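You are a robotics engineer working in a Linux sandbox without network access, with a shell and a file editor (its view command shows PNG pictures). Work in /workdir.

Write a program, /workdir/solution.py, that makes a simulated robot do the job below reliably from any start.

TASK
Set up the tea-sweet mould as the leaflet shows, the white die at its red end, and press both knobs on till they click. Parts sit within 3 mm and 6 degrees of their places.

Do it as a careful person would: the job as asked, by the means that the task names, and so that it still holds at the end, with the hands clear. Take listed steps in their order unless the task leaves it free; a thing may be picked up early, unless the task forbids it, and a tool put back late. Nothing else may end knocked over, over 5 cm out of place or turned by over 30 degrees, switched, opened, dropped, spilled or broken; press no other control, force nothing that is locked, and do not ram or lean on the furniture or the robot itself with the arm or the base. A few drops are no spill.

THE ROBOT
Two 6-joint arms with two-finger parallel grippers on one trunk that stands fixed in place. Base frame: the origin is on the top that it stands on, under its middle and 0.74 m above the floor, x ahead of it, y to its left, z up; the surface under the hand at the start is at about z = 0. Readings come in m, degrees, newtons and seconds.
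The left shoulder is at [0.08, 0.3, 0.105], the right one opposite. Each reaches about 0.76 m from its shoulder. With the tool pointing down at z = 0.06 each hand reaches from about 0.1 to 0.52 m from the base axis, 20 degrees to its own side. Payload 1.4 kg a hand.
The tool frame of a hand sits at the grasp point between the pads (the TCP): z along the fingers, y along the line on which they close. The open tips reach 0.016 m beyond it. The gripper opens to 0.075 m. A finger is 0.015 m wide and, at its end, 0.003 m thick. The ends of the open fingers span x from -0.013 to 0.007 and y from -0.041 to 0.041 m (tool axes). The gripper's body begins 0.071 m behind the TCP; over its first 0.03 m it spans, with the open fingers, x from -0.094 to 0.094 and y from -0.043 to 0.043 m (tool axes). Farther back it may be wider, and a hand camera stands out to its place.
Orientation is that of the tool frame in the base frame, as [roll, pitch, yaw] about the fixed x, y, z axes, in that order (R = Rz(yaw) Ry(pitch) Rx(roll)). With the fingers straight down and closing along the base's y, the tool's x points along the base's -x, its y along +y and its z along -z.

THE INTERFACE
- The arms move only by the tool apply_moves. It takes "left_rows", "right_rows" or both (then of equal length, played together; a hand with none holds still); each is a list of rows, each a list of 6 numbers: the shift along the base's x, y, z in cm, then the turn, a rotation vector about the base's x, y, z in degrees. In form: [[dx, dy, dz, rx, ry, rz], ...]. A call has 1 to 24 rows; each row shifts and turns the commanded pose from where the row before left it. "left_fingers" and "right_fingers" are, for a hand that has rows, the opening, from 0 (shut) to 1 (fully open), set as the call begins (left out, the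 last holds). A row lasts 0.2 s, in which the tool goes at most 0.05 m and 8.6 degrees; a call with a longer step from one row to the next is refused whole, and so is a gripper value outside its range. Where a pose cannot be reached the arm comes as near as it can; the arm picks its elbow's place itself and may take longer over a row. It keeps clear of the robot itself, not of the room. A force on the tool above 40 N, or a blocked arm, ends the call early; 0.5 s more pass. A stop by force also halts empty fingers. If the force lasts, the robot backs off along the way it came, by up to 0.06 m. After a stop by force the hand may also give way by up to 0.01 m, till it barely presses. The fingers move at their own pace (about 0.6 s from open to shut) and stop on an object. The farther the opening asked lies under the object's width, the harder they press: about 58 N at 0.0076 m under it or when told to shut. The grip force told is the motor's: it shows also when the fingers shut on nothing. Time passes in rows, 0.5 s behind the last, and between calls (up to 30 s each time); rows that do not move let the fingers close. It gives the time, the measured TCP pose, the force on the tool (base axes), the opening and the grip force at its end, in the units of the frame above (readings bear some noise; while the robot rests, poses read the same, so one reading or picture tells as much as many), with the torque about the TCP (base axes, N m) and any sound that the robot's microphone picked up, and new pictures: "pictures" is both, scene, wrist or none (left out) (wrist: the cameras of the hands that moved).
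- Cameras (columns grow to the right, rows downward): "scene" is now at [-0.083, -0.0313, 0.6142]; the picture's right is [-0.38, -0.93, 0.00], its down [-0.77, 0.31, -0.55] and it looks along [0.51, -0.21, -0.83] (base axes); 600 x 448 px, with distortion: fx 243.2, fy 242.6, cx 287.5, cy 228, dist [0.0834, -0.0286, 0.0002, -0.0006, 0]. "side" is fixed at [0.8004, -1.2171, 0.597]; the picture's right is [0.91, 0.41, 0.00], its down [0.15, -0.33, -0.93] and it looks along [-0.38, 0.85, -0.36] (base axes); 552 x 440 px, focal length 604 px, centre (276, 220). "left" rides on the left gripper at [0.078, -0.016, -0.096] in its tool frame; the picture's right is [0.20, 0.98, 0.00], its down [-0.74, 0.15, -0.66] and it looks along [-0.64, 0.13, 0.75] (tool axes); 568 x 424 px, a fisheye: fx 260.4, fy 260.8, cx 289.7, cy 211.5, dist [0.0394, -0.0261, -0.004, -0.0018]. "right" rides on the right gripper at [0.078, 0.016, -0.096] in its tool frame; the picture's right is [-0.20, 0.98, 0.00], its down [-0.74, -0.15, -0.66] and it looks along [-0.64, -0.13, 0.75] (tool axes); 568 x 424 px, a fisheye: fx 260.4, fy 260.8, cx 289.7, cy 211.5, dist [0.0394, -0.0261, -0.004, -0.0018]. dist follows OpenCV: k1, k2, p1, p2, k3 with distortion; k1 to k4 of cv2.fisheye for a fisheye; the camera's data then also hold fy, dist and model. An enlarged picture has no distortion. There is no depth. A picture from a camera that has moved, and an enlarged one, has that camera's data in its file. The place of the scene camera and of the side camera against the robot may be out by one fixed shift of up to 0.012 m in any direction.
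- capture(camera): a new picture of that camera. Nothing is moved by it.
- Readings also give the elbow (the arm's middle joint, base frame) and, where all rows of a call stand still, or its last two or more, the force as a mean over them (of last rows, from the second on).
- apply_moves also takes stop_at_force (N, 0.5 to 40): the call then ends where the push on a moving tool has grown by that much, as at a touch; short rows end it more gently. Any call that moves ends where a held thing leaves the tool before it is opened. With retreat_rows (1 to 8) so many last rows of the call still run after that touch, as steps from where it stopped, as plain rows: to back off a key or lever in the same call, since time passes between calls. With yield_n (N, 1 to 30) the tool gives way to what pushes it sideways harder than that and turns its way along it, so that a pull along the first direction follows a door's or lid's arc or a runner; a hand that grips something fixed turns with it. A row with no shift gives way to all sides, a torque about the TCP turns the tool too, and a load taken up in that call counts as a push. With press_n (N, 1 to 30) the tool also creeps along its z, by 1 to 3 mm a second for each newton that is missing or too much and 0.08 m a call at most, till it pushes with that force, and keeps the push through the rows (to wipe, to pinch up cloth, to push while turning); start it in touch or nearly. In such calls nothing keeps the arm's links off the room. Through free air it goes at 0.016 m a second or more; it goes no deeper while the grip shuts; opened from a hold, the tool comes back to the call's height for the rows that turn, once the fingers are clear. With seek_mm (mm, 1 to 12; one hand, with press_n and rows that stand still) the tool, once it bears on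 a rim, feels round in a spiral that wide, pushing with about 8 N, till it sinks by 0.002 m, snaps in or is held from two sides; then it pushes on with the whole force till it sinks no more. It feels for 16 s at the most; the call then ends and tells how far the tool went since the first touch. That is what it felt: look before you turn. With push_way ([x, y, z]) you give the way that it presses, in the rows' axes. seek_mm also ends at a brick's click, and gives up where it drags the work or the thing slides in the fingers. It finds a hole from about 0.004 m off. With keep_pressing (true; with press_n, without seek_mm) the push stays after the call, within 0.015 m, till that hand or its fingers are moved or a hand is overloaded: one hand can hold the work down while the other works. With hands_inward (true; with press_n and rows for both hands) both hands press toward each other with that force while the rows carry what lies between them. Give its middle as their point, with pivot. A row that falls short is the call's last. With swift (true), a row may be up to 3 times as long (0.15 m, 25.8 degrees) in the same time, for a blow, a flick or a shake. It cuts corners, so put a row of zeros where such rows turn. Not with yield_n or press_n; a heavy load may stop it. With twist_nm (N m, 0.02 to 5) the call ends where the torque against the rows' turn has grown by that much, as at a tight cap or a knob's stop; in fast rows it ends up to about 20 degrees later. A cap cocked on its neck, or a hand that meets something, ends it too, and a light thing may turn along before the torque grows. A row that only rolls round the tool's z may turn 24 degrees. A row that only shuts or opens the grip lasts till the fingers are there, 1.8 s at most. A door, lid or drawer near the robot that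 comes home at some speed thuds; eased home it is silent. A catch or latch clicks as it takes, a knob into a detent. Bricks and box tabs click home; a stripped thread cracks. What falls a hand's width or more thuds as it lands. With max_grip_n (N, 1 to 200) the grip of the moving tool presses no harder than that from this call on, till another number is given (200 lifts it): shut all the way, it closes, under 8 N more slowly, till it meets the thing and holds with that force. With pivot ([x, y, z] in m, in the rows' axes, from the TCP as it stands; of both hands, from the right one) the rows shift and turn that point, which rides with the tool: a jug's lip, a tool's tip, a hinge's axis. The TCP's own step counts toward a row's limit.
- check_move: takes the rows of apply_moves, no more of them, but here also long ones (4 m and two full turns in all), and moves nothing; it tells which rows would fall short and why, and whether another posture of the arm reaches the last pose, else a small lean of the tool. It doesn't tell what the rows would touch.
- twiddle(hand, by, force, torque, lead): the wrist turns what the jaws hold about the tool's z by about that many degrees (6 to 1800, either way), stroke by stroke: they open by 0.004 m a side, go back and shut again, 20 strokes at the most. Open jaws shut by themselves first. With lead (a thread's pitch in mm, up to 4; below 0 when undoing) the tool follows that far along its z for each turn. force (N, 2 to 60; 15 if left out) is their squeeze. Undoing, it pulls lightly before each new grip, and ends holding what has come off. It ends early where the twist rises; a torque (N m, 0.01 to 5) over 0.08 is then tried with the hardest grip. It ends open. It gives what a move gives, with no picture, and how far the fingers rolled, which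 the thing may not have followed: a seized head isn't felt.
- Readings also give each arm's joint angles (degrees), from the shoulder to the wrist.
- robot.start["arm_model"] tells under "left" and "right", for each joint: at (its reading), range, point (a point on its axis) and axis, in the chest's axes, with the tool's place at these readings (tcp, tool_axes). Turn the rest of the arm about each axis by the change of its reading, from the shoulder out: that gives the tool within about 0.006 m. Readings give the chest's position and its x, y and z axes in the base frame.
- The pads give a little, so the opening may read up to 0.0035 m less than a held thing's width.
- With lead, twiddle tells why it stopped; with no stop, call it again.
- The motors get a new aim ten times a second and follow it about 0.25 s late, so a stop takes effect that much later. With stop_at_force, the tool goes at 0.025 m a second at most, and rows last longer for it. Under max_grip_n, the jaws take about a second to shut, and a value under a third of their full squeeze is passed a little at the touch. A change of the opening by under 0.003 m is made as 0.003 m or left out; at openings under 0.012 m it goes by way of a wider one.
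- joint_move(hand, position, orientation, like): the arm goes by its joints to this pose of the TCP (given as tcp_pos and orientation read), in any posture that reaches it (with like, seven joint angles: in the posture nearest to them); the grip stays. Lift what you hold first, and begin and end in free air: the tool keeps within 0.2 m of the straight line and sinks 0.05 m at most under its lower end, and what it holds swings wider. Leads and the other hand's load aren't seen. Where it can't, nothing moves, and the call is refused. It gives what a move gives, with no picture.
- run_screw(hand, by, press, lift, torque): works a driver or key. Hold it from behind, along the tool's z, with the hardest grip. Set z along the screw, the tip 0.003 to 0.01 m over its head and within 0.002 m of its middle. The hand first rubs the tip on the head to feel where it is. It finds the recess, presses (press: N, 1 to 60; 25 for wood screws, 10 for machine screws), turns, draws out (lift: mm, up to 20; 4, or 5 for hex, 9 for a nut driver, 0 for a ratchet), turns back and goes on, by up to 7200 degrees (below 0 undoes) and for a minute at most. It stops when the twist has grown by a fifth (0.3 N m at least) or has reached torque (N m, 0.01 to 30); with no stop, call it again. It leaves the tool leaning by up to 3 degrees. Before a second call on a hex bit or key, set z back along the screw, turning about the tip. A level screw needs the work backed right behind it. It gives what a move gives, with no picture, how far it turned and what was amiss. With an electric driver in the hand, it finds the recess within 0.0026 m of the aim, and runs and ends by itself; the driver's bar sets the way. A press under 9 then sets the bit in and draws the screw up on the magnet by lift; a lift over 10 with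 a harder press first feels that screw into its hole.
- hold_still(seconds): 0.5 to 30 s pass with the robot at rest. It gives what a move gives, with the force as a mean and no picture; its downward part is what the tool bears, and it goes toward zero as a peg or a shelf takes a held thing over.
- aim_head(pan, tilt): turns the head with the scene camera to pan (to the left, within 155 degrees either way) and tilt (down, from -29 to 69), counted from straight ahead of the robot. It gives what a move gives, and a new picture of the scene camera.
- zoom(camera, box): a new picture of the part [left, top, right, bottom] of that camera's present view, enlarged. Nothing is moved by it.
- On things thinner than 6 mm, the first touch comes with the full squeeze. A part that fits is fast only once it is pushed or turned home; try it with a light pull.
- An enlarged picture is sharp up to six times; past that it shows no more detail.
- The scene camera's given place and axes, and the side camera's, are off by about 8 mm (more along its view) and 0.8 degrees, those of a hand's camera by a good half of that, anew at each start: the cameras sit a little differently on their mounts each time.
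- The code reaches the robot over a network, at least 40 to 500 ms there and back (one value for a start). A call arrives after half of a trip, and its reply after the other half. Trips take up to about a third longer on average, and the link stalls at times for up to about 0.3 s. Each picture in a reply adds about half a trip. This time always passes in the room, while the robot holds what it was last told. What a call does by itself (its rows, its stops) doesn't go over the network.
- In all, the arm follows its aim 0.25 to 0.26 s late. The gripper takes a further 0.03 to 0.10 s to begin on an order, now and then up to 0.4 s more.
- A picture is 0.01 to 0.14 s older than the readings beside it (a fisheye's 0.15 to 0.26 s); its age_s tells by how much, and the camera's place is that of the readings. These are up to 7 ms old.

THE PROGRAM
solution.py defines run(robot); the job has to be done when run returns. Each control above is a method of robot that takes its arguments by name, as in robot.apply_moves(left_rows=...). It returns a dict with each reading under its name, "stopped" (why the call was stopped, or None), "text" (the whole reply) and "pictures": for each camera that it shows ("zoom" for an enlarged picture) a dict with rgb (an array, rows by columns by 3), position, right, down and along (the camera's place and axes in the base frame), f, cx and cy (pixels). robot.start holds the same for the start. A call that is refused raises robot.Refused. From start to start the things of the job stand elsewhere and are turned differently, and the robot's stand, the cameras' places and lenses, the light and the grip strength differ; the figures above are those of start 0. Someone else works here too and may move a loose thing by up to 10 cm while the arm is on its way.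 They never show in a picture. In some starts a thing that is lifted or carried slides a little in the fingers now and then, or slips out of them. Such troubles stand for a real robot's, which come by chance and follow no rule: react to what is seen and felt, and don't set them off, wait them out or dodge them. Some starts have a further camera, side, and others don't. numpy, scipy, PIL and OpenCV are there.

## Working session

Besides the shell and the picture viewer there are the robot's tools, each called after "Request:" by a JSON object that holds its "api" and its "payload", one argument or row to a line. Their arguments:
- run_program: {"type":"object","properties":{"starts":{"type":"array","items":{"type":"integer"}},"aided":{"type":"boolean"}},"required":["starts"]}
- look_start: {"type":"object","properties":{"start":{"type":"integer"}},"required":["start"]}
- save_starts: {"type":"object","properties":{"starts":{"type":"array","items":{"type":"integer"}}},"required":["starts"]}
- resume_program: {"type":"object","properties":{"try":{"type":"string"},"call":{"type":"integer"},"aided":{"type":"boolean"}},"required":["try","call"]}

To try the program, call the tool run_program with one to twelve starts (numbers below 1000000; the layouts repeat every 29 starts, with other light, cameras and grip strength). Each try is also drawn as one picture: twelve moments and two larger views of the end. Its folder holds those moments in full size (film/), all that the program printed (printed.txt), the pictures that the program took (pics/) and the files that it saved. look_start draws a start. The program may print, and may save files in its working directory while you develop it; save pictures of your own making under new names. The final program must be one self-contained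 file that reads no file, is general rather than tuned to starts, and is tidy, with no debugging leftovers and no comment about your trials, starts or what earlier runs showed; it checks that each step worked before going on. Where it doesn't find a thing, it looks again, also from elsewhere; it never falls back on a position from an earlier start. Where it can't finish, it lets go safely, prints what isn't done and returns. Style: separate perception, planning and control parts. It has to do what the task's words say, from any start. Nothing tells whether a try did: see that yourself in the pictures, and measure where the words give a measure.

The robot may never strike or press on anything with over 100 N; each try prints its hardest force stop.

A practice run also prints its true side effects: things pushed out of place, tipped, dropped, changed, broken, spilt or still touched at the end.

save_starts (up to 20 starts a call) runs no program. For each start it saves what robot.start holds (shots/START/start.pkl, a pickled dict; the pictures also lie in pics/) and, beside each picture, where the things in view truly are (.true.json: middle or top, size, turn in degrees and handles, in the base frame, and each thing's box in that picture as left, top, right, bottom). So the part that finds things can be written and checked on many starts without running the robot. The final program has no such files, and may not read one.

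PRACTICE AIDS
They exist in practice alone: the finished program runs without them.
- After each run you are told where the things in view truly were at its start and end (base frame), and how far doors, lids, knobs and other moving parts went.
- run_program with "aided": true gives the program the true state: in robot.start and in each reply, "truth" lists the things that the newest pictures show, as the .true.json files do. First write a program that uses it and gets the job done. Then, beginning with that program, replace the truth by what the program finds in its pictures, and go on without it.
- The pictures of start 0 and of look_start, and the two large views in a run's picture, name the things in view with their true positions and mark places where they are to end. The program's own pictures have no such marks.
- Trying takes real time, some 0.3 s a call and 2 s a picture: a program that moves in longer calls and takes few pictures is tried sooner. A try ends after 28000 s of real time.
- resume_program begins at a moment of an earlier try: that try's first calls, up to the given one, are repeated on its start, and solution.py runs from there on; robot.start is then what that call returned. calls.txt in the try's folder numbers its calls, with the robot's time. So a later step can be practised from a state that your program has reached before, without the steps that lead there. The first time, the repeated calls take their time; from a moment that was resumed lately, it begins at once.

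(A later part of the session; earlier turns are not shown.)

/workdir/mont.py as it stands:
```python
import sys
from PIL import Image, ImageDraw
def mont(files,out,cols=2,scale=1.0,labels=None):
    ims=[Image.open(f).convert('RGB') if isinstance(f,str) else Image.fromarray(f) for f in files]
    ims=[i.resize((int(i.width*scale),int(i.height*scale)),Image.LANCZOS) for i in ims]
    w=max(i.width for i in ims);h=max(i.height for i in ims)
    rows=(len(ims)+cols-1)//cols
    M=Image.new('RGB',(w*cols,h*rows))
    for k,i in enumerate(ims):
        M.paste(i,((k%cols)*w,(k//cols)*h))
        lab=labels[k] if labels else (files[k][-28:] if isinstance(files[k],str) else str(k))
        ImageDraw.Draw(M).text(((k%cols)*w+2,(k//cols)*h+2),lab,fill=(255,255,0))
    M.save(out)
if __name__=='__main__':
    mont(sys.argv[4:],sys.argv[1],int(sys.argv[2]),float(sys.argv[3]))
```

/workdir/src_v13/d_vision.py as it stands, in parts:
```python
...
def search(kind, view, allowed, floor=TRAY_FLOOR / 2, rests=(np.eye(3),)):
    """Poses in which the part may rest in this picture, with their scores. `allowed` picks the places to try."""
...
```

View /workdir/v/m1.png

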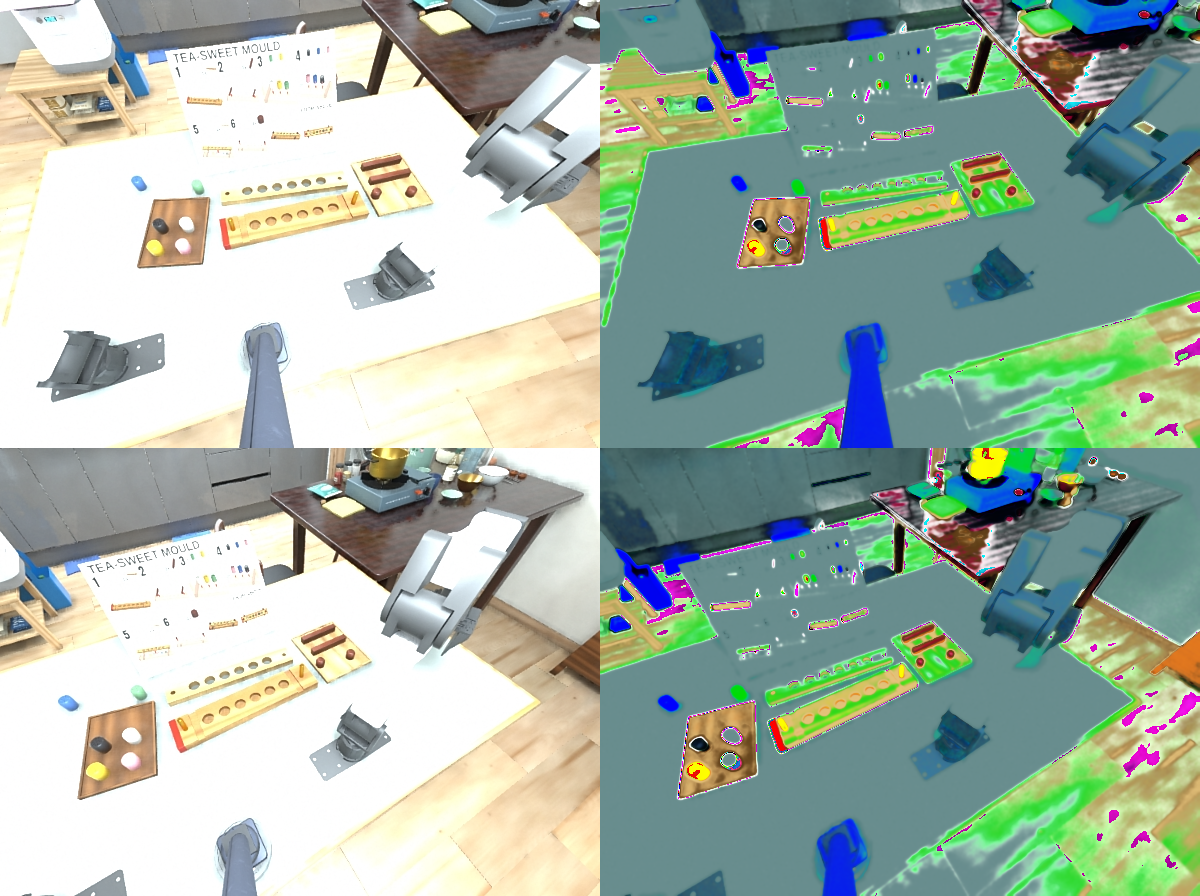

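```bash
cd /workdir; d=runs/049_start390/pics; python mont.py v/m1.png 2 1.0 $d/000_scene.png $d/000_side.png $d/000_left.png $d/000_right.png; cat $d/000_scene.json; echo; cat $d/004_scene.json; ls $d | tail -5; cat src/d_vision.py
```

```text
{"position": [-0.074, -0.0307, 0.6238], "right": [-0.3366, -0.9417, 0.0], "down": [-0.7225, 0.2583, -0.6413], "along": [0.6039, -0.2158, -0.7673], "f": 273.0, "cx": 287.5, "cy": 228.0, "fy": 272.4, "dist": [0.0834, -0.0286, 0.0002, -0.0006, 0], "model": "radial", "age_s": 0.025}
{"position": [-0.082, -0.021, 0.6119], "right": [-0.2599, -0.9656, 0.0], "down": [-0.8192, 0.2205, -0.5294], "along": [0.5112, -0.1376, -0.8484], "f": 273.0, "cx": 287.5, "cy": 228.0, "fy": 272.4, "dist": [0.0834, -0.0286, 0.0002, -0.0006, 0], "model": "radial", "age_s": 0.054}062_scene.png
063_scene.json
063_scene.png
064_scene.json
064_scene.png

# =====================================================================================================
# Perception: pictures, colours and edges
# =====================================================================================================

# The shades of each colour against the table's: log(red / green), log(blue / green), their spread, and the
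# range of log brightness. The further shades are those of shadow, sheen and mirrored wood.
COLOURS = {
    "white": [(0.06, -0.02, 0.03, -0.5, 0.8), (0.14, -0.08, 0.035, -0.8, -0.1)],
    "black": [(0.06, 0.04, 0.06, -4.0, -0.65), (0.2, -0.08, 0.06, -4.0, -1.4), (0.33, -0.25, 0.08, -4.0, -1.75)],
    "blue": [(-0.30, 0.46, 0.16, -1.8, 0.2)],
    "green": [(-0.28, -0.26, 0.11, -1.4, 0.3)],
    "pink": [(0.40, 0.09, 0.08, -0.6, 0.5), (0.5, 0.02, 0.06, -1.0, -0.3)],
    "yellow": [(0.20, -0.95, 0.15, -1.2, 0.4)],
    "rosewood": [(0.56, -0.19, 0.09, -2.5, -0.8), (0.7, -0.42, 0.09, -2.6, -1.5), (0.42, -0.08, 0.05, -1.4, -0.7),
                 (0.31, -0.03, 0.04, -1.0, -0.5), (0.22, 0.0, 0.035, -0.7, -0.1)],
    "table": [(0.0, 0.0, 0.028, -0.7, 0.3)],
    "tray wood": [(0.35, -0.30, 0.05, -1.6, -0.55), (0.26, -0.2, 0.04, -1.1, -0.4)],
    "mould wood": [(0.34, -0.44, 0.06, -1.3, 0.3)],
    "light wood": [(0.22, -0.37, 0.06, -1.1, 0.4)],
    "red": [(1.1, -0.05, 0.25, -0.9, 0.2)],
}
PART_COLOURS = (*DIE_ORDER, "rosewood")


class View:
    """One picture, with the camera's pose T in the base frame."""

    def __init__(self, picture, T=None):
        self.T = camera_pose(picture) if T is None else T
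        self.focal = np.array([picture["f"], picture.get("fy", picture["f"])])
        self.centre = np.array([picture["cx"], picture["cy"]]) - 0.5
        self.model, self.dist = picture.get("model"), picture.get("dist")
        self.image = cv2.GaussianBlur(picture["rgb"].astype(np.float32), (0, 0), 0.7) + 4
        self.size = np.array(self.image.shape[1::-1])
        self.blind = cv2.dilate((self.image.max(2) < 14).astype(np.uint8), np.ones((15, 15))) * (self.model == "fisheye")
        self.hidden = self.blind.copy()
        self.table = None
        self._odds, self._shares = None, {}

    @property
    def eye(self):
        return self.T[:3, 3]

    def project(self, points):
        x, y, z = np.moveaxis(apply(inv(self.T), points), -1, 0)
        k = self.dist
        if self.model == "fisheye":
            r = np.hypot(x, y) + 1e-12
            angle = np.arctan2(r, z)
            scale = angle * np.polyval([*k[::-1], 1], np.minimum(angle, 1.3) ** 2) / r
        else:
            scale = 1 / np.maximum(z, 2e-3)
            if self.model == "radial":
                scale *= np.polyval([k[1], k[0], 1], np.minimum((x * x + y * y) * scale ** 2, 2.0))
        return np.stack([x * scale, y * scale], -1) * self.focal + self.centre

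    def rays(self, pixels):
        flat = (np.asarray(pixels, float) - self.centre) / self.focal
        seen = np.linalg.norm(flat, axis=-1, keepdims=True) + 1e-12
        true, k = seen, self.dist
        for _ in range(6 if self.model else 0):
            terms = [*k[::-1], 1] if self.model == "fisheye" else [k[1], k[0], 1]
            true = seen / np.polyval(terms, np.minimum(true, 1.3) ** 2)
        angle = true if self.model == "fisheye" else np.arctan(true)
        return np.concatenate([flat / seen * np.sin(angle), np.cos(angle)], -1) @ self.T[:3, :3].T

    def on_plane(self, pixels, z):
        rays = self.rays(pixels)
        return self.eye + rays * ((z - self.eye[2]) / np.minimum(rays[..., 2:], -1e-3))

    def lookup(self, image, pixels):
        x, y = np.moveaxis(np.clip(np.rint(pixels), 0, self.size - 1).astype(int), -1, 0)
        return image[y, x]

    def shows(self, pixels):
        return ((pixels > 3) & (pixels < self.size - 4)).all(-1) & (self.lookup(self.hidden, pixels) == 0)

    def hide(self, bodies):
        """Marks what these convex bodies cover, instead of what was marked before."""
        covered = np.zeros_like(self.blind)
        for vertices in bodies:
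            if ((vertices - self.eye) @ self.T[:3, 2]).max() > 0.02:
                polygon = self.project(outline(vertices, self.eye, 60)[0])
                cv2.fillPoly(covered, [np.clip(polygon, -2e4, 2e4).round().astype(np.int32)], 1)
        self.hidden = self.blind | cv2.dilate(covered, np.ones((2 * int(self.focal[0] / 200) + 3,) * 2))

    @cached_property
    def tints(self):
        red, green, blue = np.moveaxis(cv2.GaussianBlur(self.image, (0, 0), 0.6), -1, 0)
        return np.log(np.dstack([red / green, blue / green, (red + green + blue) / 3]))

    def balance(self, known=None):
        """Takes the table's colour as the reference for all others; `known` is from this camera's last picture."""
        grid = np.stack(np.meshgrid(np.arange(0.1, 0.55, 0.005), np.arange(-0.6, 0.35, 0.005), 0.0), -1).reshape(-1, 3)
        pixels = self.project(grid)
        tints = self.lookup(self.tints, pixels[self.shows(pixels)])
        self.table = np.array([-0.07, -0.01, 5.0]) if known is None else known
        for width in (0.2, 0.08, 0.04) if known is None else (0.04,):
            near = (np.linalg.norm(tints[:, :2] - self.table[:2], axis=1) < width) & (tints[:, 2] > self.table[2] - 0.8)
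            if near.sum() > 150:
                self.table = np.r_[np.median(tints[near, :2], axis=0), np.percentile(tints[near, 2], 65)]
        return self.table

    def has_table_hue(self, pixels):
        """Whether these pixels may show the table, however deep in shadow."""
        return np.linalg.norm((self.lookup(self.tints, pixels) - self.table)[:, :2], axis=1) < 0.1

    def share(self, colour):
        """For each pixel, from 0 to 1, how surely it has this colour."""
        if self._odds is None:
            a, b, light = np.moveaxis(self.tints - self.table.astype(np.float32), -1, 0)

            def odds(a0, b0, spread, darkest, lightest):
                miss = ((a - a0) ** 2 + (b - b0) ** 2) / spread ** 2 + ((light - np.clip(light, darkest, lightest)) / 0.1) ** 2
                return np.square(np.square(6 / (6 + miss)))

            self._odds = {name: np.max([odds(*shade) for shade in shades], axis=0) for name, shades in COLOURS.items()}
        if colour not in self._shares:
            rivals = sum(odds * (0.3 if name in PART_COLOURS and colour in PART_COLOURS else 1)
                         for name, odds in self._odds.items() if name != colour)
            self._shares[colour] = self._odds[colour] / (self._odds[colour] + rivals + 0.002)
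        return self._shares[colour]


def project_edges(view, T, shape):
    """The shape's edge points that the view shows: base-frame points, pixels and outward normals in the picture."""
    points, tangents = shape.edges(apply(inv(T), view.eye))
    points = apply(T, points)
    pixels = view.project(points)
    along = unit(view.project(points + tangents @ T[:3, :3].T * 1e-4) - pixels)
    shown = view.shows(pixels)
    return points[shown], pixels[shown], np.c_[along[:, 1], -along[:, 0]][shown]


def find_edges(view, pixels, normals, reach, colour):
    """How far along each normal the picture's edge lies, and how clear it is. With a colour, that has to end there."""
    steps = np.arange(-np.ceil(reach) - 3, np.ceil(reach) + 3.1, 0.5)

    def profile(image):
        lines = [(pixels + side * normals[:, ::-1] * (1, -1))[:, None] + steps[:, None] * normals[:, None]
                 for side in (-1.2, 0, 1.2)]
        return sum(cv2.remap(image, at.astype(np.float32), None, cv2.INTER_LINEAR, borderMode=cv2.BORDER_REPLICATE)
                   for at in lines) / 3

    values = profile(view.image)
    slope = np.linalg.norm(values[:, 2:] - values[:, :-2], axis=2)
    before, here, after = slope[:, 4:-6], slope[:, 5:-5], slope[:, 6:-4]
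    clear = np.minimum(here / (values[:, 6:-6].mean(2) + 30) / 0.1, 1) * ((here >= before) & (here > after))
    if colour:
        share = profile(view.share(colour))
        inner, outer = share[:, :-12] + share[:, 2:-10], share[:, 12:] + share[:, 10:-2]
        clear = clear * np.clip((inner - outer) * 0.7 + 0.3, 0.15, 1)
    best = (clear * (1 + 0.002 * here) * np.exp(-0.5 * (steps[6:-6] / reach) ** 2)).argmax(1)
    a, b, c, clear = (column[np.arange(len(best)), best] for column in (before, here, after, clear))
    return steps[6:-6][best] + 0.25 * np.clip((a - c) / (a - 2 * b + c - 1e-6), -2, 2), clear


@dataclass
class Fit:
    T: np.ndarray
    information: np.ndarray     # about a shift and a turn of the shape's origin, in base axes
    matched: int                # edge points that lie on an edge of the picture
    shown: int
    quality: float              # up to 1; it counts clear edges for more than faint ones

    def good(self, least, share):
        return self.matched >= max(least, share * self.shown)


def fit_pose(shape, views, start, spread, prior=None, axes=None, reaches=(7, 5, 3, 2, 1.2, 0.8, 0.8)):
    """Moves a shape until its edges lie on the pictures' edges.

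    `spread` tells how far it may be from `prior`: three shifts and three turns, along and about the
    frame `axes` (base axes at the shape's origin, if left out). `reaches` are search ranges in mm.
    """
    T, prior = start, start if prior is None else prior
    axes = pose(p=prior[:3, 3]) if axes is None else axes
    stiffness = np.diag(np.asarray(spread, float) ** -2)
    for reach in reaches:
        rows, misses, weights, scales = [np.zeros((0, 6))], [[]], [[]], [[]]
        for view in views:
            points, pixels, normals = project_edges(view, T, shape)
            if len(points) == 0:
                continue
            nudged = [view.project(points + step) for step in np.eye(3) * 1e-5]
            slopes = np.stack([((moved - pixels) * normals).sum(1) for moved in nudged], 1) / 1e-5
            span = np.clip(reach * MM * np.median(np.linalg.norm(slopes, axis=1)), 2, 30)
            miss, clear = find_edges(view, pixels, normals, span, shape.colour if shape.solid_colour and reach >= 2 else None)
            rows.append(np.c_[slopes, np.cross(points - axes[:3, 3], slopes)] @ np.kron(np.eye(2), axes[:3, :3]))
            misses.append(miss), weights.append(clear * (clear > 0.08)), scales.append(np.full(len(miss), span / 3.5))
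        J, miss, weight, scale = np.vstack(rows), *map(np.concatenate, (misses, weights, scales))
        offset, step = untwist(inv(axes) @ T @ inv(prior) @ axes), np.zeros(6)
        for widen in (3, 2, 1, 1, 1):
            w = weight / (1 + ((miss - J @ step) / (scale * widen)) ** 2) / np.maximum(scale * 2, 0.8) ** 2
            step = np.linalg.solve(J.T * w @ J + stiffness, J.T * w @ miss - stiffness @ offset)
        T = axes @ twist(step) @ inv(axes) @ T
    to_base = np.kron(np.eye(2), axes[:3, :3])
    to_base[:3, 3:] = np.cross(axes[:3, :3].T, T[:3, 3] - axes[:3, 3]).T
    J = J @ np.linalg.inv(to_base)
    matched = (abs(miss - J @ to_base @ step) < 1.6 * scale) & (weight > 0.15)
    return Fit(T, J.T * w @ J, int(matched.sum()), len(miss), np.sqrt(weight[matched]).sum() / (len(miss) + 15))


def turned_guesses(shape, view, T, span, count=4):
    """The likeliest poses of a shape if the camera looks up to `span` degrees off its given direction."""
    points, _, normals = project_edges(view, T, shape)
    if len(points) < 20:
        return [T]
    light = np.log(view.image + 30)
    across, down = cv2.Sobel(light, -1, 1, 0) / 8, cv2.Sobel(light, -1, 0, 1) / 8
    slopes = [np.linalg.norm(across * np.cos(a) + down * np.sin(a), axis=2) for a in np.arange(8) * np.pi / 8]
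    evidence = np.dstack([cv2.GaussianBlur(np.minimum(slope, 0.06), (0, 0), view.focal[0] / 130) for slope in slopes])
    evidence = (evidence - 0.7 * evidence.mean(2, keepdims=True)) * (view.hidden == 0)[..., None]
    bins = np.rint(np.arctan2(normals[:, 1], normals[:, 0]) / np.pi * 8).astype(int) % 8
    pans, rolls = np.arange(-span, span + 0.1, 0.7), np.arange(-span, span + 0.1, 1.5)
    turns = np.radians(list(itertools.product(pans, pans, rolls)))
    moves = [view.T @ pose(rot(turn)) @ inv(view.T) for turn in turns]
    scores = np.array([view.lookup(evidence, view.project(apply(move, points)))[np.arange(len(bins)), bins].mean()
                       for move in moves])
    guesses = []
    for _ in range(count):
        best = scores.argmax()
        guesses.append(moves[best] @ T)
        scores[np.linalg.norm(turns - turns[best], axis=1) < 3 * DEG] = -1
    return guesses


def colour_match(kind, view, T, shifts=np.zeros((1, 3))):
    """For the part at each shift of T, up to 1: how well its colour fills its outline and ends there."""
    share = view.share(kind.colour)
    means = []
    for probes, least in zip(kind.probes(apply(inv(T), view.eye)), (0.75, 0.6)):
        pixels = view.project(apply(T, probes) + shifts[:, None])
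        shown = view.shows(pixels)
        means.append((view.lookup(share, pixels) * shown).sum(1) / np.maximum(shown.sum(1), least * len(probes)))
    return means[0] * (1 - means[1]) ** 1.5


def relief(view, face):
    """How much fine detail the middle of a face with this pose shows, or None if it is not well in view."""
    steps = np.arange(-12, 12.1, 0.4) * MM
    grid = np.stack(np.meshgrid(steps, steps, 0.0), -1)[:, :, 0]
    pixels, middle = view.project(apply(face, grid)), np.linalg.norm(grid, axis=2) < 7 * MM
    if unit(apply(inv(face), view.eye))[2] < 0.35 or view.shows(pixels[middle]).mean() < 0.9:
        return None
    light = np.log(view.lookup(cv2.GaussianBlur(view.image.mean(2), (0, 0), 1.0), pixels) + 60)
    return np.percentile(abs(cv2.GaussianBlur(light, (0, 0), 0.8) - cv2.GaussianBlur(light, (0, 0), 2))[middle], 85)


def search(kind, view, allowed, floor=TRAY_FLOOR / 2, rests=(np.eye(3),)):
    """Poses in which the part may rest in this picture, with their scores. `allowed` picks the places to try."""
    mask = ((view.share(kind.colour) > 0.5) & (view.hidden == 0)).astype(np.uint8)
    _, labels, stats, _ = cv2.connectedComponentsWithStats(cv2.morphologyEx(mask, cv2.MORPH_OPEN, np.ones((2, 2))))
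    size = np.ptp(kind.solid.vertices, axis=0)
    pitch, yaw_step = (3 * MM, 15 * DEG) if kind.round else (4 * MM, 6 * DEG) if kind is STICK else (10 * MM, 4 * DEG)
    found = []
    for label in np.flatnonzero(stats[1:, 4] > 25) + 1:
        pixels = np.argwhere(labels == label)[:, ::-1]
        for rest in rests:
            height = floor + kind.depth(rest)
            if kind is LEAFLET:
                spots = view.on_plane(pixels, 0.02) * (1, 1, 0)
            else:
                spots = view.on_plane(pixels, height)
            spots = np.unique(np.round(spots[allowed(spots), :2] / pitch), axis=0) * pitch
            if len(spots) * pitch ** 2 < 0.3 * size[0] * size[1]:
                continue
            spots = spots[::len(spots) // 1500 + 1]
            middle = spots.mean(0)
            shifts = np.c_[spots - middle, np.zeros(len(spots))]
            spin = 1e-9 if kind.round and upright(rest) else 2 * np.pi if kind is LEAFLET else np.pi
            poses = [flat_pose(*middle, height, yaw) @ pose(rest) for yaw in np.arange(0, spin, yaw_step)]
            scores = np.array([colour_match(kind, view, T, shifts) for T in poses])
            for _ in range(2):
                turn, spot = np.unravel_index(scores.argmax(), scores.shape)
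                if scores[turn, spot] > 0.25:
                    found.append((scores[turn, spot], shifted(poses[turn], shifts[spot])))
                scores[:, np.linalg.norm(shifts - shifts[spot], axis=1) < size[1] * 1.3] = 0
    return sorted(found, key=lambda hit: -hit[0])
```

View /workdir/v/m1.png

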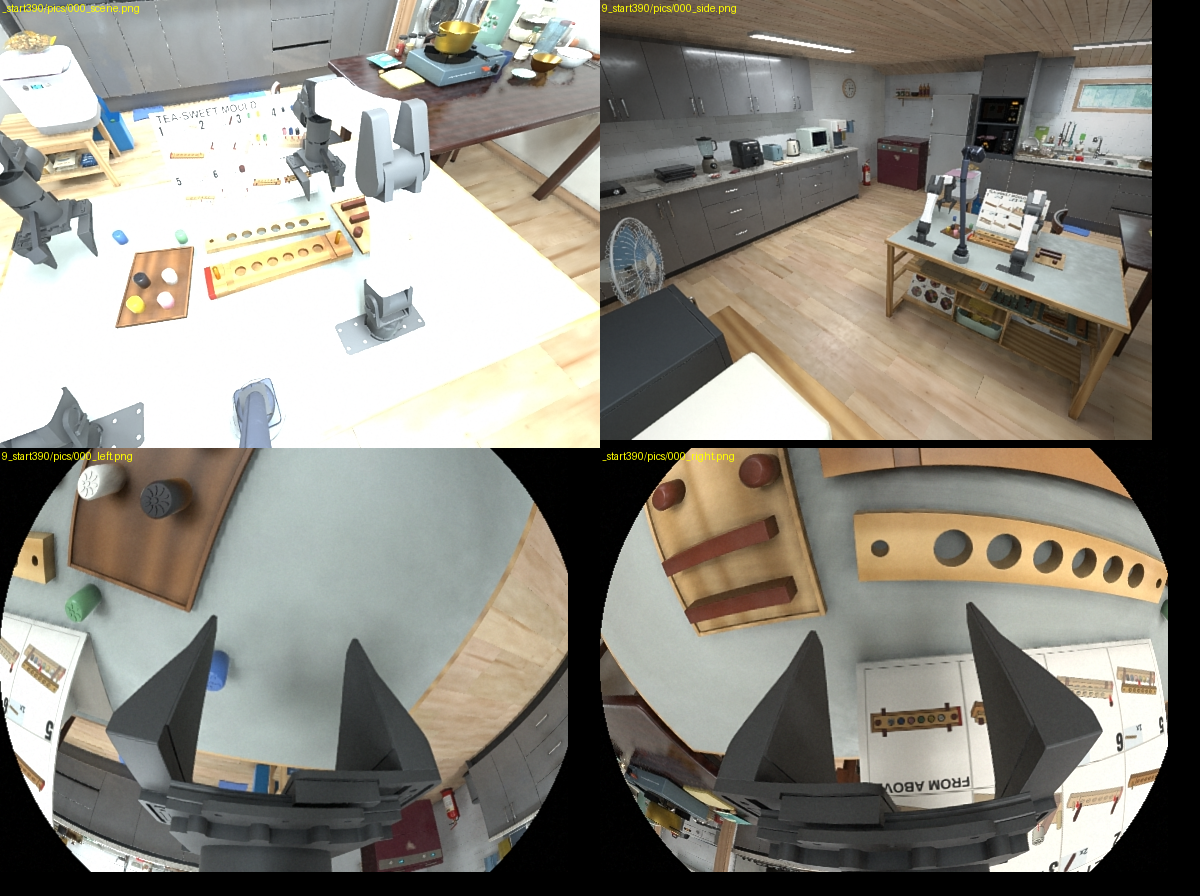

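```bash
cd /workdir; cat > dev/q34.py <<'E'
"""Exposure of the cameras at the starts."""
import glob,os,cv2,numpy as np,re,sys
seen={}
for d in sorted(glob.glob('runs/*_start*/pics'))+sorted(glob.glob('shots/*/pics')):
    s=int(re.search(r'(?:start|shots/)(\d+)',d).group(1))
    if s in seen or 'resum' in d: continue
    row=[]
    for c in('scene','left','right'):
        f=glob.glob(d+f'/000_{c}.png')
        if not f: break
        im=cv2.imread(f[0]); m=im.max(2); v=im.mean(2)[m>8]
        row.append((np.median(v),np.percentile(v,80),(im.min(2)>250).mean()))
    else: seen[s]=row
A=np.array(list(seen.values())); S=np.array(list(seen)); print(len(S),'starts')
for i,c in enumerate(('scene','left','right')):
    o=np.argsort(A[:,i,1]); print(c,'p80 percentiles',np.percentile(A[:,i,1],[0,2,10,50,90,98,100]).round())
    print('  darkest',[(int(S[k]),int(A[k,i,1])) for k in o[:6]]); print('  brightest',[(int(S[k]),int(A[k,i,1]),round(float(A[k,i,2]),2)) for k in o[-8:]])
E
python dev/q34.py; ls shots | wc -l; ls shots/0 shots/0/pics; du -sh shots; df -h /workdir | tail -1
```

```text
185 starts
scene p80 percentiles [124. 138. 148. 163. 186. 206. 255.]
  darkest [(370, 123), (148, 130), (319, 136), (234, 136), (171, 138), (360, 139)]
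  brightest [(387, 200, 0.03), (203, 201, 0.04), (361, 202, 0.04), (64, 205, 0.07), (348, 208, 0.05), (169, 211, 0.01), (146, 215, 0.02), (390, 255, 0.44)]
left p80 percentiles [109. 121. 135. 155. 175. 189. 200.]
  darkest [(364, 109), (1018, 112), (361, 116), (123, 120), (119, 121), (3, 122)]
  brightest [(203, 185, 0.0), (294, 186, 0.04), (167, 187, 0.01), (363, 189, 0.0), (342, 189, 0.0), (383, 191, 0.03), (8, 196, 0.02), (233, 200, 0.03)]
right p80 percentiles [122. 134. 143. 164. 190. 203. 219.]
  darkest [(259, 121), (29, 131), (213, 132), (4, 133), (123, 134), (324, 135)]
  brightest [(323, 196, 0.0), (163, 196, 0.0), (22, 200, 0.02), (265, 202, 0.0), (14, 204, 0.06), (395, 212, 0.0), (18, 216, 0.0), (235, 219, 0.0)]
35
shots/0:
pics
start.pkl

shots/0/pics:
000_left.json
000_left.png
000_left.true.json
000_right.json
000_right.png
000_right.true.json
000_scene.json
000_scene.png
000_scene.true.json
000_side.json
000_side.png
000_side.true.json
150M	shots
/dev/vda        252G   14G   68G  18% /
```

Request:
{"api": "save_starts", "payload": {
  "starts": [390,500,501,502,503,504,505,506,507,508,509,510,511,512,513,514,515,516,517,518]
}}

```text
shots/390: start.pkl, pics/000_scene.true.json, pics/000_right.true.json, pics/000_left.true.json, pics/000_side.true.json
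shots/500: start.pkl, pics/000_scene.true.json, pics/000_right.true.json, pics/000_left.true.json, pics/000_side.true.json
shots/501: start.pkl, pics/000_scene.true.json, pics/000_right.true.json, pics/000_left.true.json, pics/000_side.true.json
shots/502: start.pkl, pics/000_scene.true.json, pics/000_right.true.json, pics/000_left.true.json, pics/000_side.true.json
shots/503: start.pkl, pics/000_scene.true.json, pics/000_right.true.json, pics/000_left.true.json, pics/000_side.true.json
shots/504: start.pkl, pics/000_scene.true.json, pics/000_right.true.json, pics/000_left.true.json, pics/000_side.true.json
shots/505: start.pkl, pics/000_scene.true.json, pics/000_right.true.json, pics/000_left.true.json, pics/000_side.true.json
shots/506: start.pkl, pics/000_scene.true.json, pics/000_right.true.json, pics/000_left.true.json, pics/000_side.true.json
shots/507: start.pkl, pics/000_scene.true.json, pics/000_right.true.json, pics/000_left.true.json, pics/000_side.true.json
shots/508: start.pkl, pics/000_scene.true.json, pics/000_right.true.json, pics/000_left.true.json, pics/000_side.true.json
shots/509: start.pkl, pics/000_scene.true.json, pics/000_right.true.json, pics/000_left.true.json, pics/000_side.true.json
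shots/510: start.pkl, pics/000_scene.true.json, pics/000_right.true.json, pics/000_left.true.json, pics/000_side.true.json
shots/511: start.pkl, pics/000_scene.true.json, pics/000_right.true.json, pics/000_left.true.json, pics/000_side.true.json
shots/512: start.pkl, pics/000_scene.true.json, pics/000_right.true.json, pics/000_left.true.json, pics/000_side.true.json
shots/513: start.pkl, pics/000_scene.true.json, pics/000_right.true.json, pics/000_left.true.json, pics/000_side.true.json
shots/514: start.pkl, pics/000_scene.true.json, pics/000_right.true.json, pics/000_left.true.json, pics/000_side.true.json
shots/515: start.pkl, pics/000_scene.true.json, pics/000_right.true.json, pics/000_left.true.json, pics/000_side.true.json
shots/516: start.pkl, pics/000_scene.true.json, pics/000_right.true.json, pics/000_left.true.json, pics/000_side.true.json
shots/517: start.pkl, pics/000_scene.true.json, pics/000_right.true.json, pics/000_left.true.json, pics/000_side.true.json
shots/518: start.pkl, pics/000_scene.true.json, pics/000_right.true.json, pics/000_left.true.json, pics/000_side.true.json
```

```bash
cd /workdir; python - <<'E'
import cv2,numpy as np
for f in ['shots/390/pics/000_scene.png','runs/049_start390/pics/000_scene.png','runs/049_start390/pics/004_scene.png','runs/049_start390/pics/064_scene.png']+[f'shots/{s}/pics/000_scene.png' for s in range(500,519)]:
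    im=cv2.imread(f); print(f,np.percentile(im.mean(2),[20,50,80]).round(),round((im.min(2)>250).mean(),2))
E
python dev/q34.py; python mont.py v/m1.png 2 1.0 shots/390/pics/000_scene.png runs/049_start390/pics/000_scene.png
```

```text
shots/390/pics/000_scene.png [155. 243. 255.] 0.44
runs/049_start390/pics/000_scene.png [155. 243. 255.] 0.44
runs/049_start390/pics/004_scene.png [162. 252. 255.] 0.49
runs/049_start390/pics/064_scene.png [150. 252. 255.] 0.49
shots/500/pics/000_scene.png [ 83. 150. 193.] 0.0
shots/501/pics/000_scene.png [ 68. 118. 167.] 0.0
shots/502/pics/000_scene.png [ 63. 122. 154.] 0.0
shots/503/pics/000_scene.png [ 68. 124. 178.] 0.0
shots/504/pics/000_scene.png [ 77. 131. 184.] 0.0
shots/505/pics/000_scene.png [ 80. 135. 184.] 0.01
shots/506/pics/000_scene.png [ 67. 123. 154.] 0.0
shots/507/pics/000_scene.png [ 60. 125. 163.] 0.0
shots/508/pics/000_scene.png [ 75. 141. 176.] 0.0
shots/509/pics/000_scene.png [ 75. 127. 173.] 0.0
shots/510/pics/000_scene.png [ 65. 122. 168.] 0.0
shots/511/pics/000_scene.png [ 55. 112. 152.] 0.0
shots/512/pics/000_scene.png [ 81. 140. 174.] 0.0
shots/513/pics/000_scene.png [ 61. 117. 160.] 0.0
shots/514/pics/000_scene.png [ 70. 124. 167.] 0.0
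shots/515/pics/000_scene.png [ 65. 121. 156.] 0.0
shots/516/pics/000_scene.png [ 66. 111. 153.] 0.0
shots/517/pics/000_scene.png [ 76. 136. 197.] 0.01
shots/518/pics/000_scene.png [ 68. 124. 188.] 0.0
204 starts
scene p80 percentiles [124. 138. 148. 163. 187. 205. 255.]
  darkest [(370, 123), (148, 130), (319, 136), (234, 136), (171, 138), (360, 139)]
  brightest [(387, 200, 0.03), (203, 201, 0.04), (361, 202, 0.04), (64, 205, 0.07), (348, 208, 0.05), (169, 211, 0.01), (146, 215, 0.02), (390, 255, 0.44)]
left p80 percentiles [109. 121. 136. 155. 176. 189. 200.]
  darkest [(364, 109), (1018, 112), (361, 116), (123, 120), (119, 121), (3, 122)]
  brightest [(203, 185, 0.0), (294, 186, 0.04), (167, 187, 0.01), (363, 189, 0.0), (342, 189, 0.0), (383, 191, 0.03), (8, 196, 0.02), (233, 200, 0.03)]
right p80 percentiles [122. 134. 143. 164. 190. 202. 219.]
  darkest [(259, 121), (29, 131), (213, 132), (4, 133), (123, 134), (324, 135)]
  brightest [(323, 196, 0.0), (163, 196, 0.0), (22, 200, 0.02), (265, 202, 0.0), (14, 204, 0.06), (395, 212, 0.0), (18, 216, 0.0), (235, 219, 0.0)]
```

View /workdir/v/m1.png

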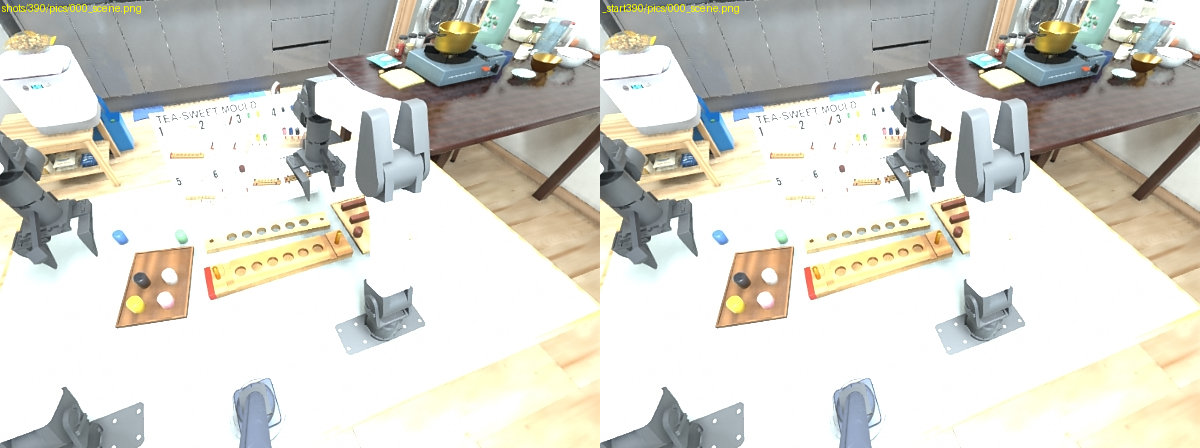

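```bash
cd /workdir; sed -n 1,12p src/f_planner.py; sed -n 148,262p src/f_planner.py; sed -n 392,483p src/f_planner.py
```

```text
# =====================================================================================================
# Planning
# =====================================================================================================

TRAVEL_HEIGHT = 0.105       # of the lowest point of the hand and its load
DRAWN_IN = np.radians(((5, 100, 68, 90), (-15, 110, 80, 90)))      # an arm's middle joints, to swing past things
STROKE_RANGE = 0.765        # how far from an arm's foot a stick can be under its fingertip
ARM_FOOT = Cylinder((45, 0), (45, 130))
ARM_PLATE = Box((60, 200, 90))
JAWS = np.vstack([Hand(45 * MM).on_side(Hand.FINGER_SKIN[::2], side) for side in (-1, 1)] + [skin(Hand.PALM, 16 * MM)])


    way: np.ndarray             # the shifts that it goes through


def cheapest(plans):
    return min((plan for plan in plans if plan and plan.cost < np.inf), key=lambda plan: plan.cost, default=None)


class Planner:
    def __init__(self, world, arms):
        self.world, self.arms = world, arms
        self.failures = []
        self.caution = 1.0      # the share of the usual room that is kept around things

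    @contextmanager
    def trying(self, T):
        """Notes the tool pose if something goes wrong with it, so that other ways are preferred from then on."""
        try:
            yield
        except Mishap:
            self.failures.append(T)
            raise

    def mistrust(self, T):
        """The cost of a tool pose for being like those that failed."""
        turns = [angle_between(failed, T) for failed in self.failures if gap(failed, T) < 0.03]
        return sum(2 * np.exp(-(turn / (20 * DEG)) ** 2) for turn in turns)

    # ----- clearance and reach -----

    def obstacles(self, but=None):
        """Solids with their poses and the room that their uncertain places call for."""
        world = self.world
        found = [(MOULD.solid, world.mould, 0.0)] + [(PEG.solid, world.mould @ flat_pose(at * MM, 0), 0.0) for at in PEGS]
        found += [(part.kind.solid, part.T, 2 * MM * (part.seat is None)) for part in world.parts
                  if part.T is not None and part is not but]
        found += [(LEAFLET.solid, world.leaflet, 8 * MM), (MAST.solid, world.mast, 3 * MM), (MAST.POLE, world.mast, 6 * MM)]
        found = [(solid, T, room * self.caution) for solid, T, room in found]
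        return found + [(ARM_FOOT, pose(p=arm.model.foot), 10 * MM) for arm in self.arms]

    @staticmethod
    def clearance(points, obstacles):
        low, high = points.min(0) - 0.05, points.max(0) + 0.05
        least = 0.05
        for solid, T, room in obstacles:
            corners = apply(T, solid.vertices)
            if (corners.max(0) > low).all() and (corners.min(0) < high).all():
                least = min(least, solid.distance(apply(inv(T), points)).min() - room)
        return least

    @staticmethod
    def strain(model, T):
        """Grows as the joints near their limits, and is infinite where the pose cannot be reached."""
        q = model.joints(T)
        slack = model.kinematics.slack(q)
        if slack.min() < 2.5 * DEG:
            return np.inf
        room = elbow_room(model, q)
        if room < -3 * MM:
            return np.inf
        stretch = max(STEADY_BEND - model.bend(q), 0) / (8 * DEG)
        return 2 * np.exp(-slack / (12 * DEG)).sum() + (q[5] / (150 * DEG)) ** 2 + 3 * np.exp(-room / (6 * MM)) + stretch

    def best_pose(self, arm, options, opening, but, floor=0.0, rise=0.02, nearby=0.0, least=1.5 * MM):
        """The best of these tool poses, which the hand comes down to, and its cost."""
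        skin, obstacles = Hand(opening).skin(), self.obstacles(but)
        costs = [max(self.strain(arm.model, shifted(T, UP * z)) for z in (0, rise))
                 + nearby * angle_between(arm.tool, T) + self.mistrust(T) for T in options]
        best = (np.inf, None)
        for i in np.argsort(costs):
            if costs[i] >= best[0]:
                break
            points = apply(options[i], skin)
            heights, lean = points[:, 2] - floor, abs(options[i][2, 1])     # a leaning hand may brush the floor
            if heights.min() < (3 - 13 * lean) * MM or heights[-len(Hand.BODY_SKIN):].min() < 10 * MM:
                continue
            room = self.clearance(np.vstack([points + UP * z for z in (0, 0.015, 0.035, 0.06)]), obstacles)
            cost = costs[i] + np.exp(-room / (5 * MM)) * 3
            if room > least and cost < best[0]:
                best = (cost, options[i])
        return best

    # ----- grips -----

    def placing(self, arm, kind, hold, goal, entry=0.0, lenient=False):
        """The cost and the tool pose for bringing a held part to `goal`. If `lenient`, the hand may brush things."""
        floor, least = (-15 * MM, -MM) if lenient else (0.0, 1.5 * MM)
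        return self.best_pose(arm, tool_poses(kind, goal, hold), loose_opening(kind), None, floor, entry + 0.02, least=least)

    def seating(self, arm, grip, step):
        """The cost of bringing the step's part to its seat in this grip."""
        return self.placing(arm, step.kind, grip.hold, self.world.mould @ step.seat, step.entry)[0]

    def picking(self, part, grips, last):
        """The picks that these grips allow, the best first. Those like the `last` one are preferred."""
        floor, picks = min(part.T[2, 3] - part.kind.depth(part.T), 2 * TRAY_FLOOR), []
        for arm, grip in itertools.product(self.arms, grips):
            same = last is not None and arm is last.arm
            options = tool_poses(part.kind, part.T, grip.hold)
            cost, T = self.best_pose(arm, options, wide_opening(part.kind), part, floor, nearby=1.5 * same)
            if T is not None:
                picks.append(Transfer(grip.cost + cost - 0.6 * (same and grip is last.grip), arm, grip, T))
        return sorted(picks, key=lambda pick: pick.cost)

    def swings_clear(self, part, pick):
        return self.clearance(apply(pick.pick @ inv(pick.grip.carried), part.kind.skin), self.obstacles(part)) > 2 * MM

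    def transfer(self, part, step, spots, last=None):
        """The best next move for a part. The hand passes closer to other things if there is no other way."""
        for self.caution in (1.0, 0.0):
            plan = self.delivery(part, step, spots, last) if upright(part.T) else self.righting(part, spots, last)
            if plan:
                break
        self.caution = 1.0
        return plan

    def lay_by(self, arm, spots):
        """A bare place where the arm can set down what it holds."""
        kind, hold = arm.load.part.kind, arm.load.hold
        places = [T for rest in kind.rests for T in self.free_spots(kind, spots, [arm], 0.3, (0, 90), rest)]
        return min(places, key=lambda T: self.placing(arm, kind, hold, T, lenient=True)[0]
                   + 3 * gap(T, arm.tool) + 5 * lying(T))

    # ----- ways -----

    def way_out(self, arm):
        """The level shift after which the hand and its load have room to rise."""
        points = np.vstack([apply(arm.held, arm.load.part.kind.skin), apply(arm.tool, Hand(arm.opening).skin())])
        sweep, obstacles = np.vstack([points + UP * z for z in (0, 0.02, 0.04)]), self.obstacles()
        shifts = [arm.tool[:3, 1] * (1, 1, 0) * across * MM for across in range(-36, 37, 4)]
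        rooms = [min(self.clearance(sweep + shift, obstacles), 14 * MM) for shift in shifts]
        return shifts[np.argmax(rooms - 0.1 * np.linalg.norm(shifts, axis=1))]

    def route(self, arm, goal):
        """Joint angles that lead up, over and down to the joint angles `goal`, or as near as the arm is steady."""
        model, skin = arm.model, Hand(arm.opening).skin()
        obstacles = [(solid, T, room + 18 * MM * (solid is LEAFLET.solid)) for solid, T, room in self.obstacles()]
        if arm.load:
            skin = np.vstack([skin, apply(inv(arm.load.hold), arm.load.part.kind.skin)])

        def rise(q, height):
            T, bend = model.tool(q), np.clip(model.bend(q), LEAST_BEND, STEADY_BEND)
            lift = height - apply(T, skin)[:, 2].min()
            lifts = np.linspace(0, lift, max(int(lift / 0.015) + 2, 1))[1:]
            return [q] + [model.nearest_joints(shifted(T, UP * z), bend) for z in lifts]

        goal, best = model.nearest_joints(model.tool(goal), STEADY_BEND), (-np.inf, None)
        detours = [(None, ())] + list(itertools.product(DRAWN_IN, ((0,), (1,), (0, 1))))
        for height, (middle, ends) in itertools.product((TRAVEL_HEIGHT, TRAVEL_HEIGHT + 0.04), detours):
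            up, down = rise(arm.q, height), rise(goal, height)[::-1]
            stops = [np.r_[q[0], middle, q[5]] for end, q in enumerate((up[-1], down[0])) if end in ends]
            over = between([up[-1], *stops, down[0]], 4 * DEG)
            rooms = [min(self.clearance(apply(model.tool(q), skin), obstacles), elbow_room(model, q) + 10 * MM) for q in over]
            spare = min(rooms) - min(rooms[0], rooms[-1], 15 * MM)
            if spare > best[0]:
                best = (spare, up + over + down)
            if spare > -MM:
                break
        dbg("tight route", [], [], best[0] * 1000) if best[0] < -5 * MM else 0 #DBG
        return best[1]

    def viewpoints(self, arm):
        """Joint angles from which the hand's camera sees the mould, the best first, then ever more different ones."""
        model, mould, skin, obstacles = arm.model, self.world.mould, Hand(MAX_OPENING).skin(), self.obstacles()
        marks = apply(mould, line((-190, 0, MOULD_TOP), (190, 0, MOULD_TOP), 20)[0])
        options = []
        for along, turn, (tilt, lean, z) in itertools.product(np.arange(-0.24, 0.2, 0.06), (-75, -40, 0, 40, 75), (
                (0, 0, 0.14), (10, 10, 0.17), (10, -10, 0.15), (25, 0, 0.16), (-12, 0, 0.14))):
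            place = apply(mould, (along, 0, z))
            radial = np.arctan2(*(place - model.foot)[1::-1])
            T = pose(rot(UP * radial) @ rot(-Y * tilt * DEG) @ hand_attitude(turn * DEG, 0, lean * DEG), place)
            x, y, depth = apply(inv(T @ model.given_mount), marks).T
            seen = ((np.hypot(x, y) < 1.3 * depth) & (-0.75 * depth < y) & (y < 0.1 * depth) & (depth < 0.3)).sum()
            if seen >= 11 and self.strain(model, T) < 3 and self.clearance(apply(T, skin), obstacles) > 0.035:
                options.append((seen, model.joints(T)))
        chosen = [max(options, key=lambda option: option[0] - abs(option[1][5]))[1]] if options else []
        while 0 < len(chosen) < min(len(options), 10):
            chosen.append(max(options, key=lambda option: min(
                np.linalg.norm((option[1] - q) * (1.5, 1, 1, 1, 2, 0.6)) for q in chosen))[1])
        return chosen

    def lookouts(self, places):
        """For each of these places on the table that a hand's camera can look down at: the arm and its joint angles."""
        obstacles, skin = self.obstacles(), Hand(MAX_OPENING).skin()
        for place in places:
            options = []
            for arm, heading, tilt in itertools.product(self.arms, np.radians(np.arange(0, 360, 30)), (0, 25 * DEG)):
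                ahead = rot(UP * heading) @ X * (0.02 + 0.3 * tilt)
                T = pose(hand_attitude(heading, tilt), place - ahead + UP * 0.135)
                options.append((self.strain(arm.model, T) + 3 * tilt, arm, T))
            for strain, arm, T in sorted(options, key=lambda option: option[0]):
                if strain < 5 and self.clearance(apply(T, skin), obstacles) > 0.015:
                    yield arm, arm.model.joints(T)
                    break

    @staticmethod
    def parking(arm):
        foot = arm.model.foot
        side = np.sign(foot[1])
        return arm.model.joints(pose(hand_attitude(side * 70 * DEG), foot + (0.09, side * 0.25, 0.15)))


def between(postures, step):
    """The postures, with more between them so that no joint moves farther than `step` at a time."""
    path = [postures[0]]
    for a, b in zip(postures, postures[1:]):
        path += list(np.linspace(a, b, int(np.ceil(abs(b - a).max() / step)) + 1)[1:])
    return path
```

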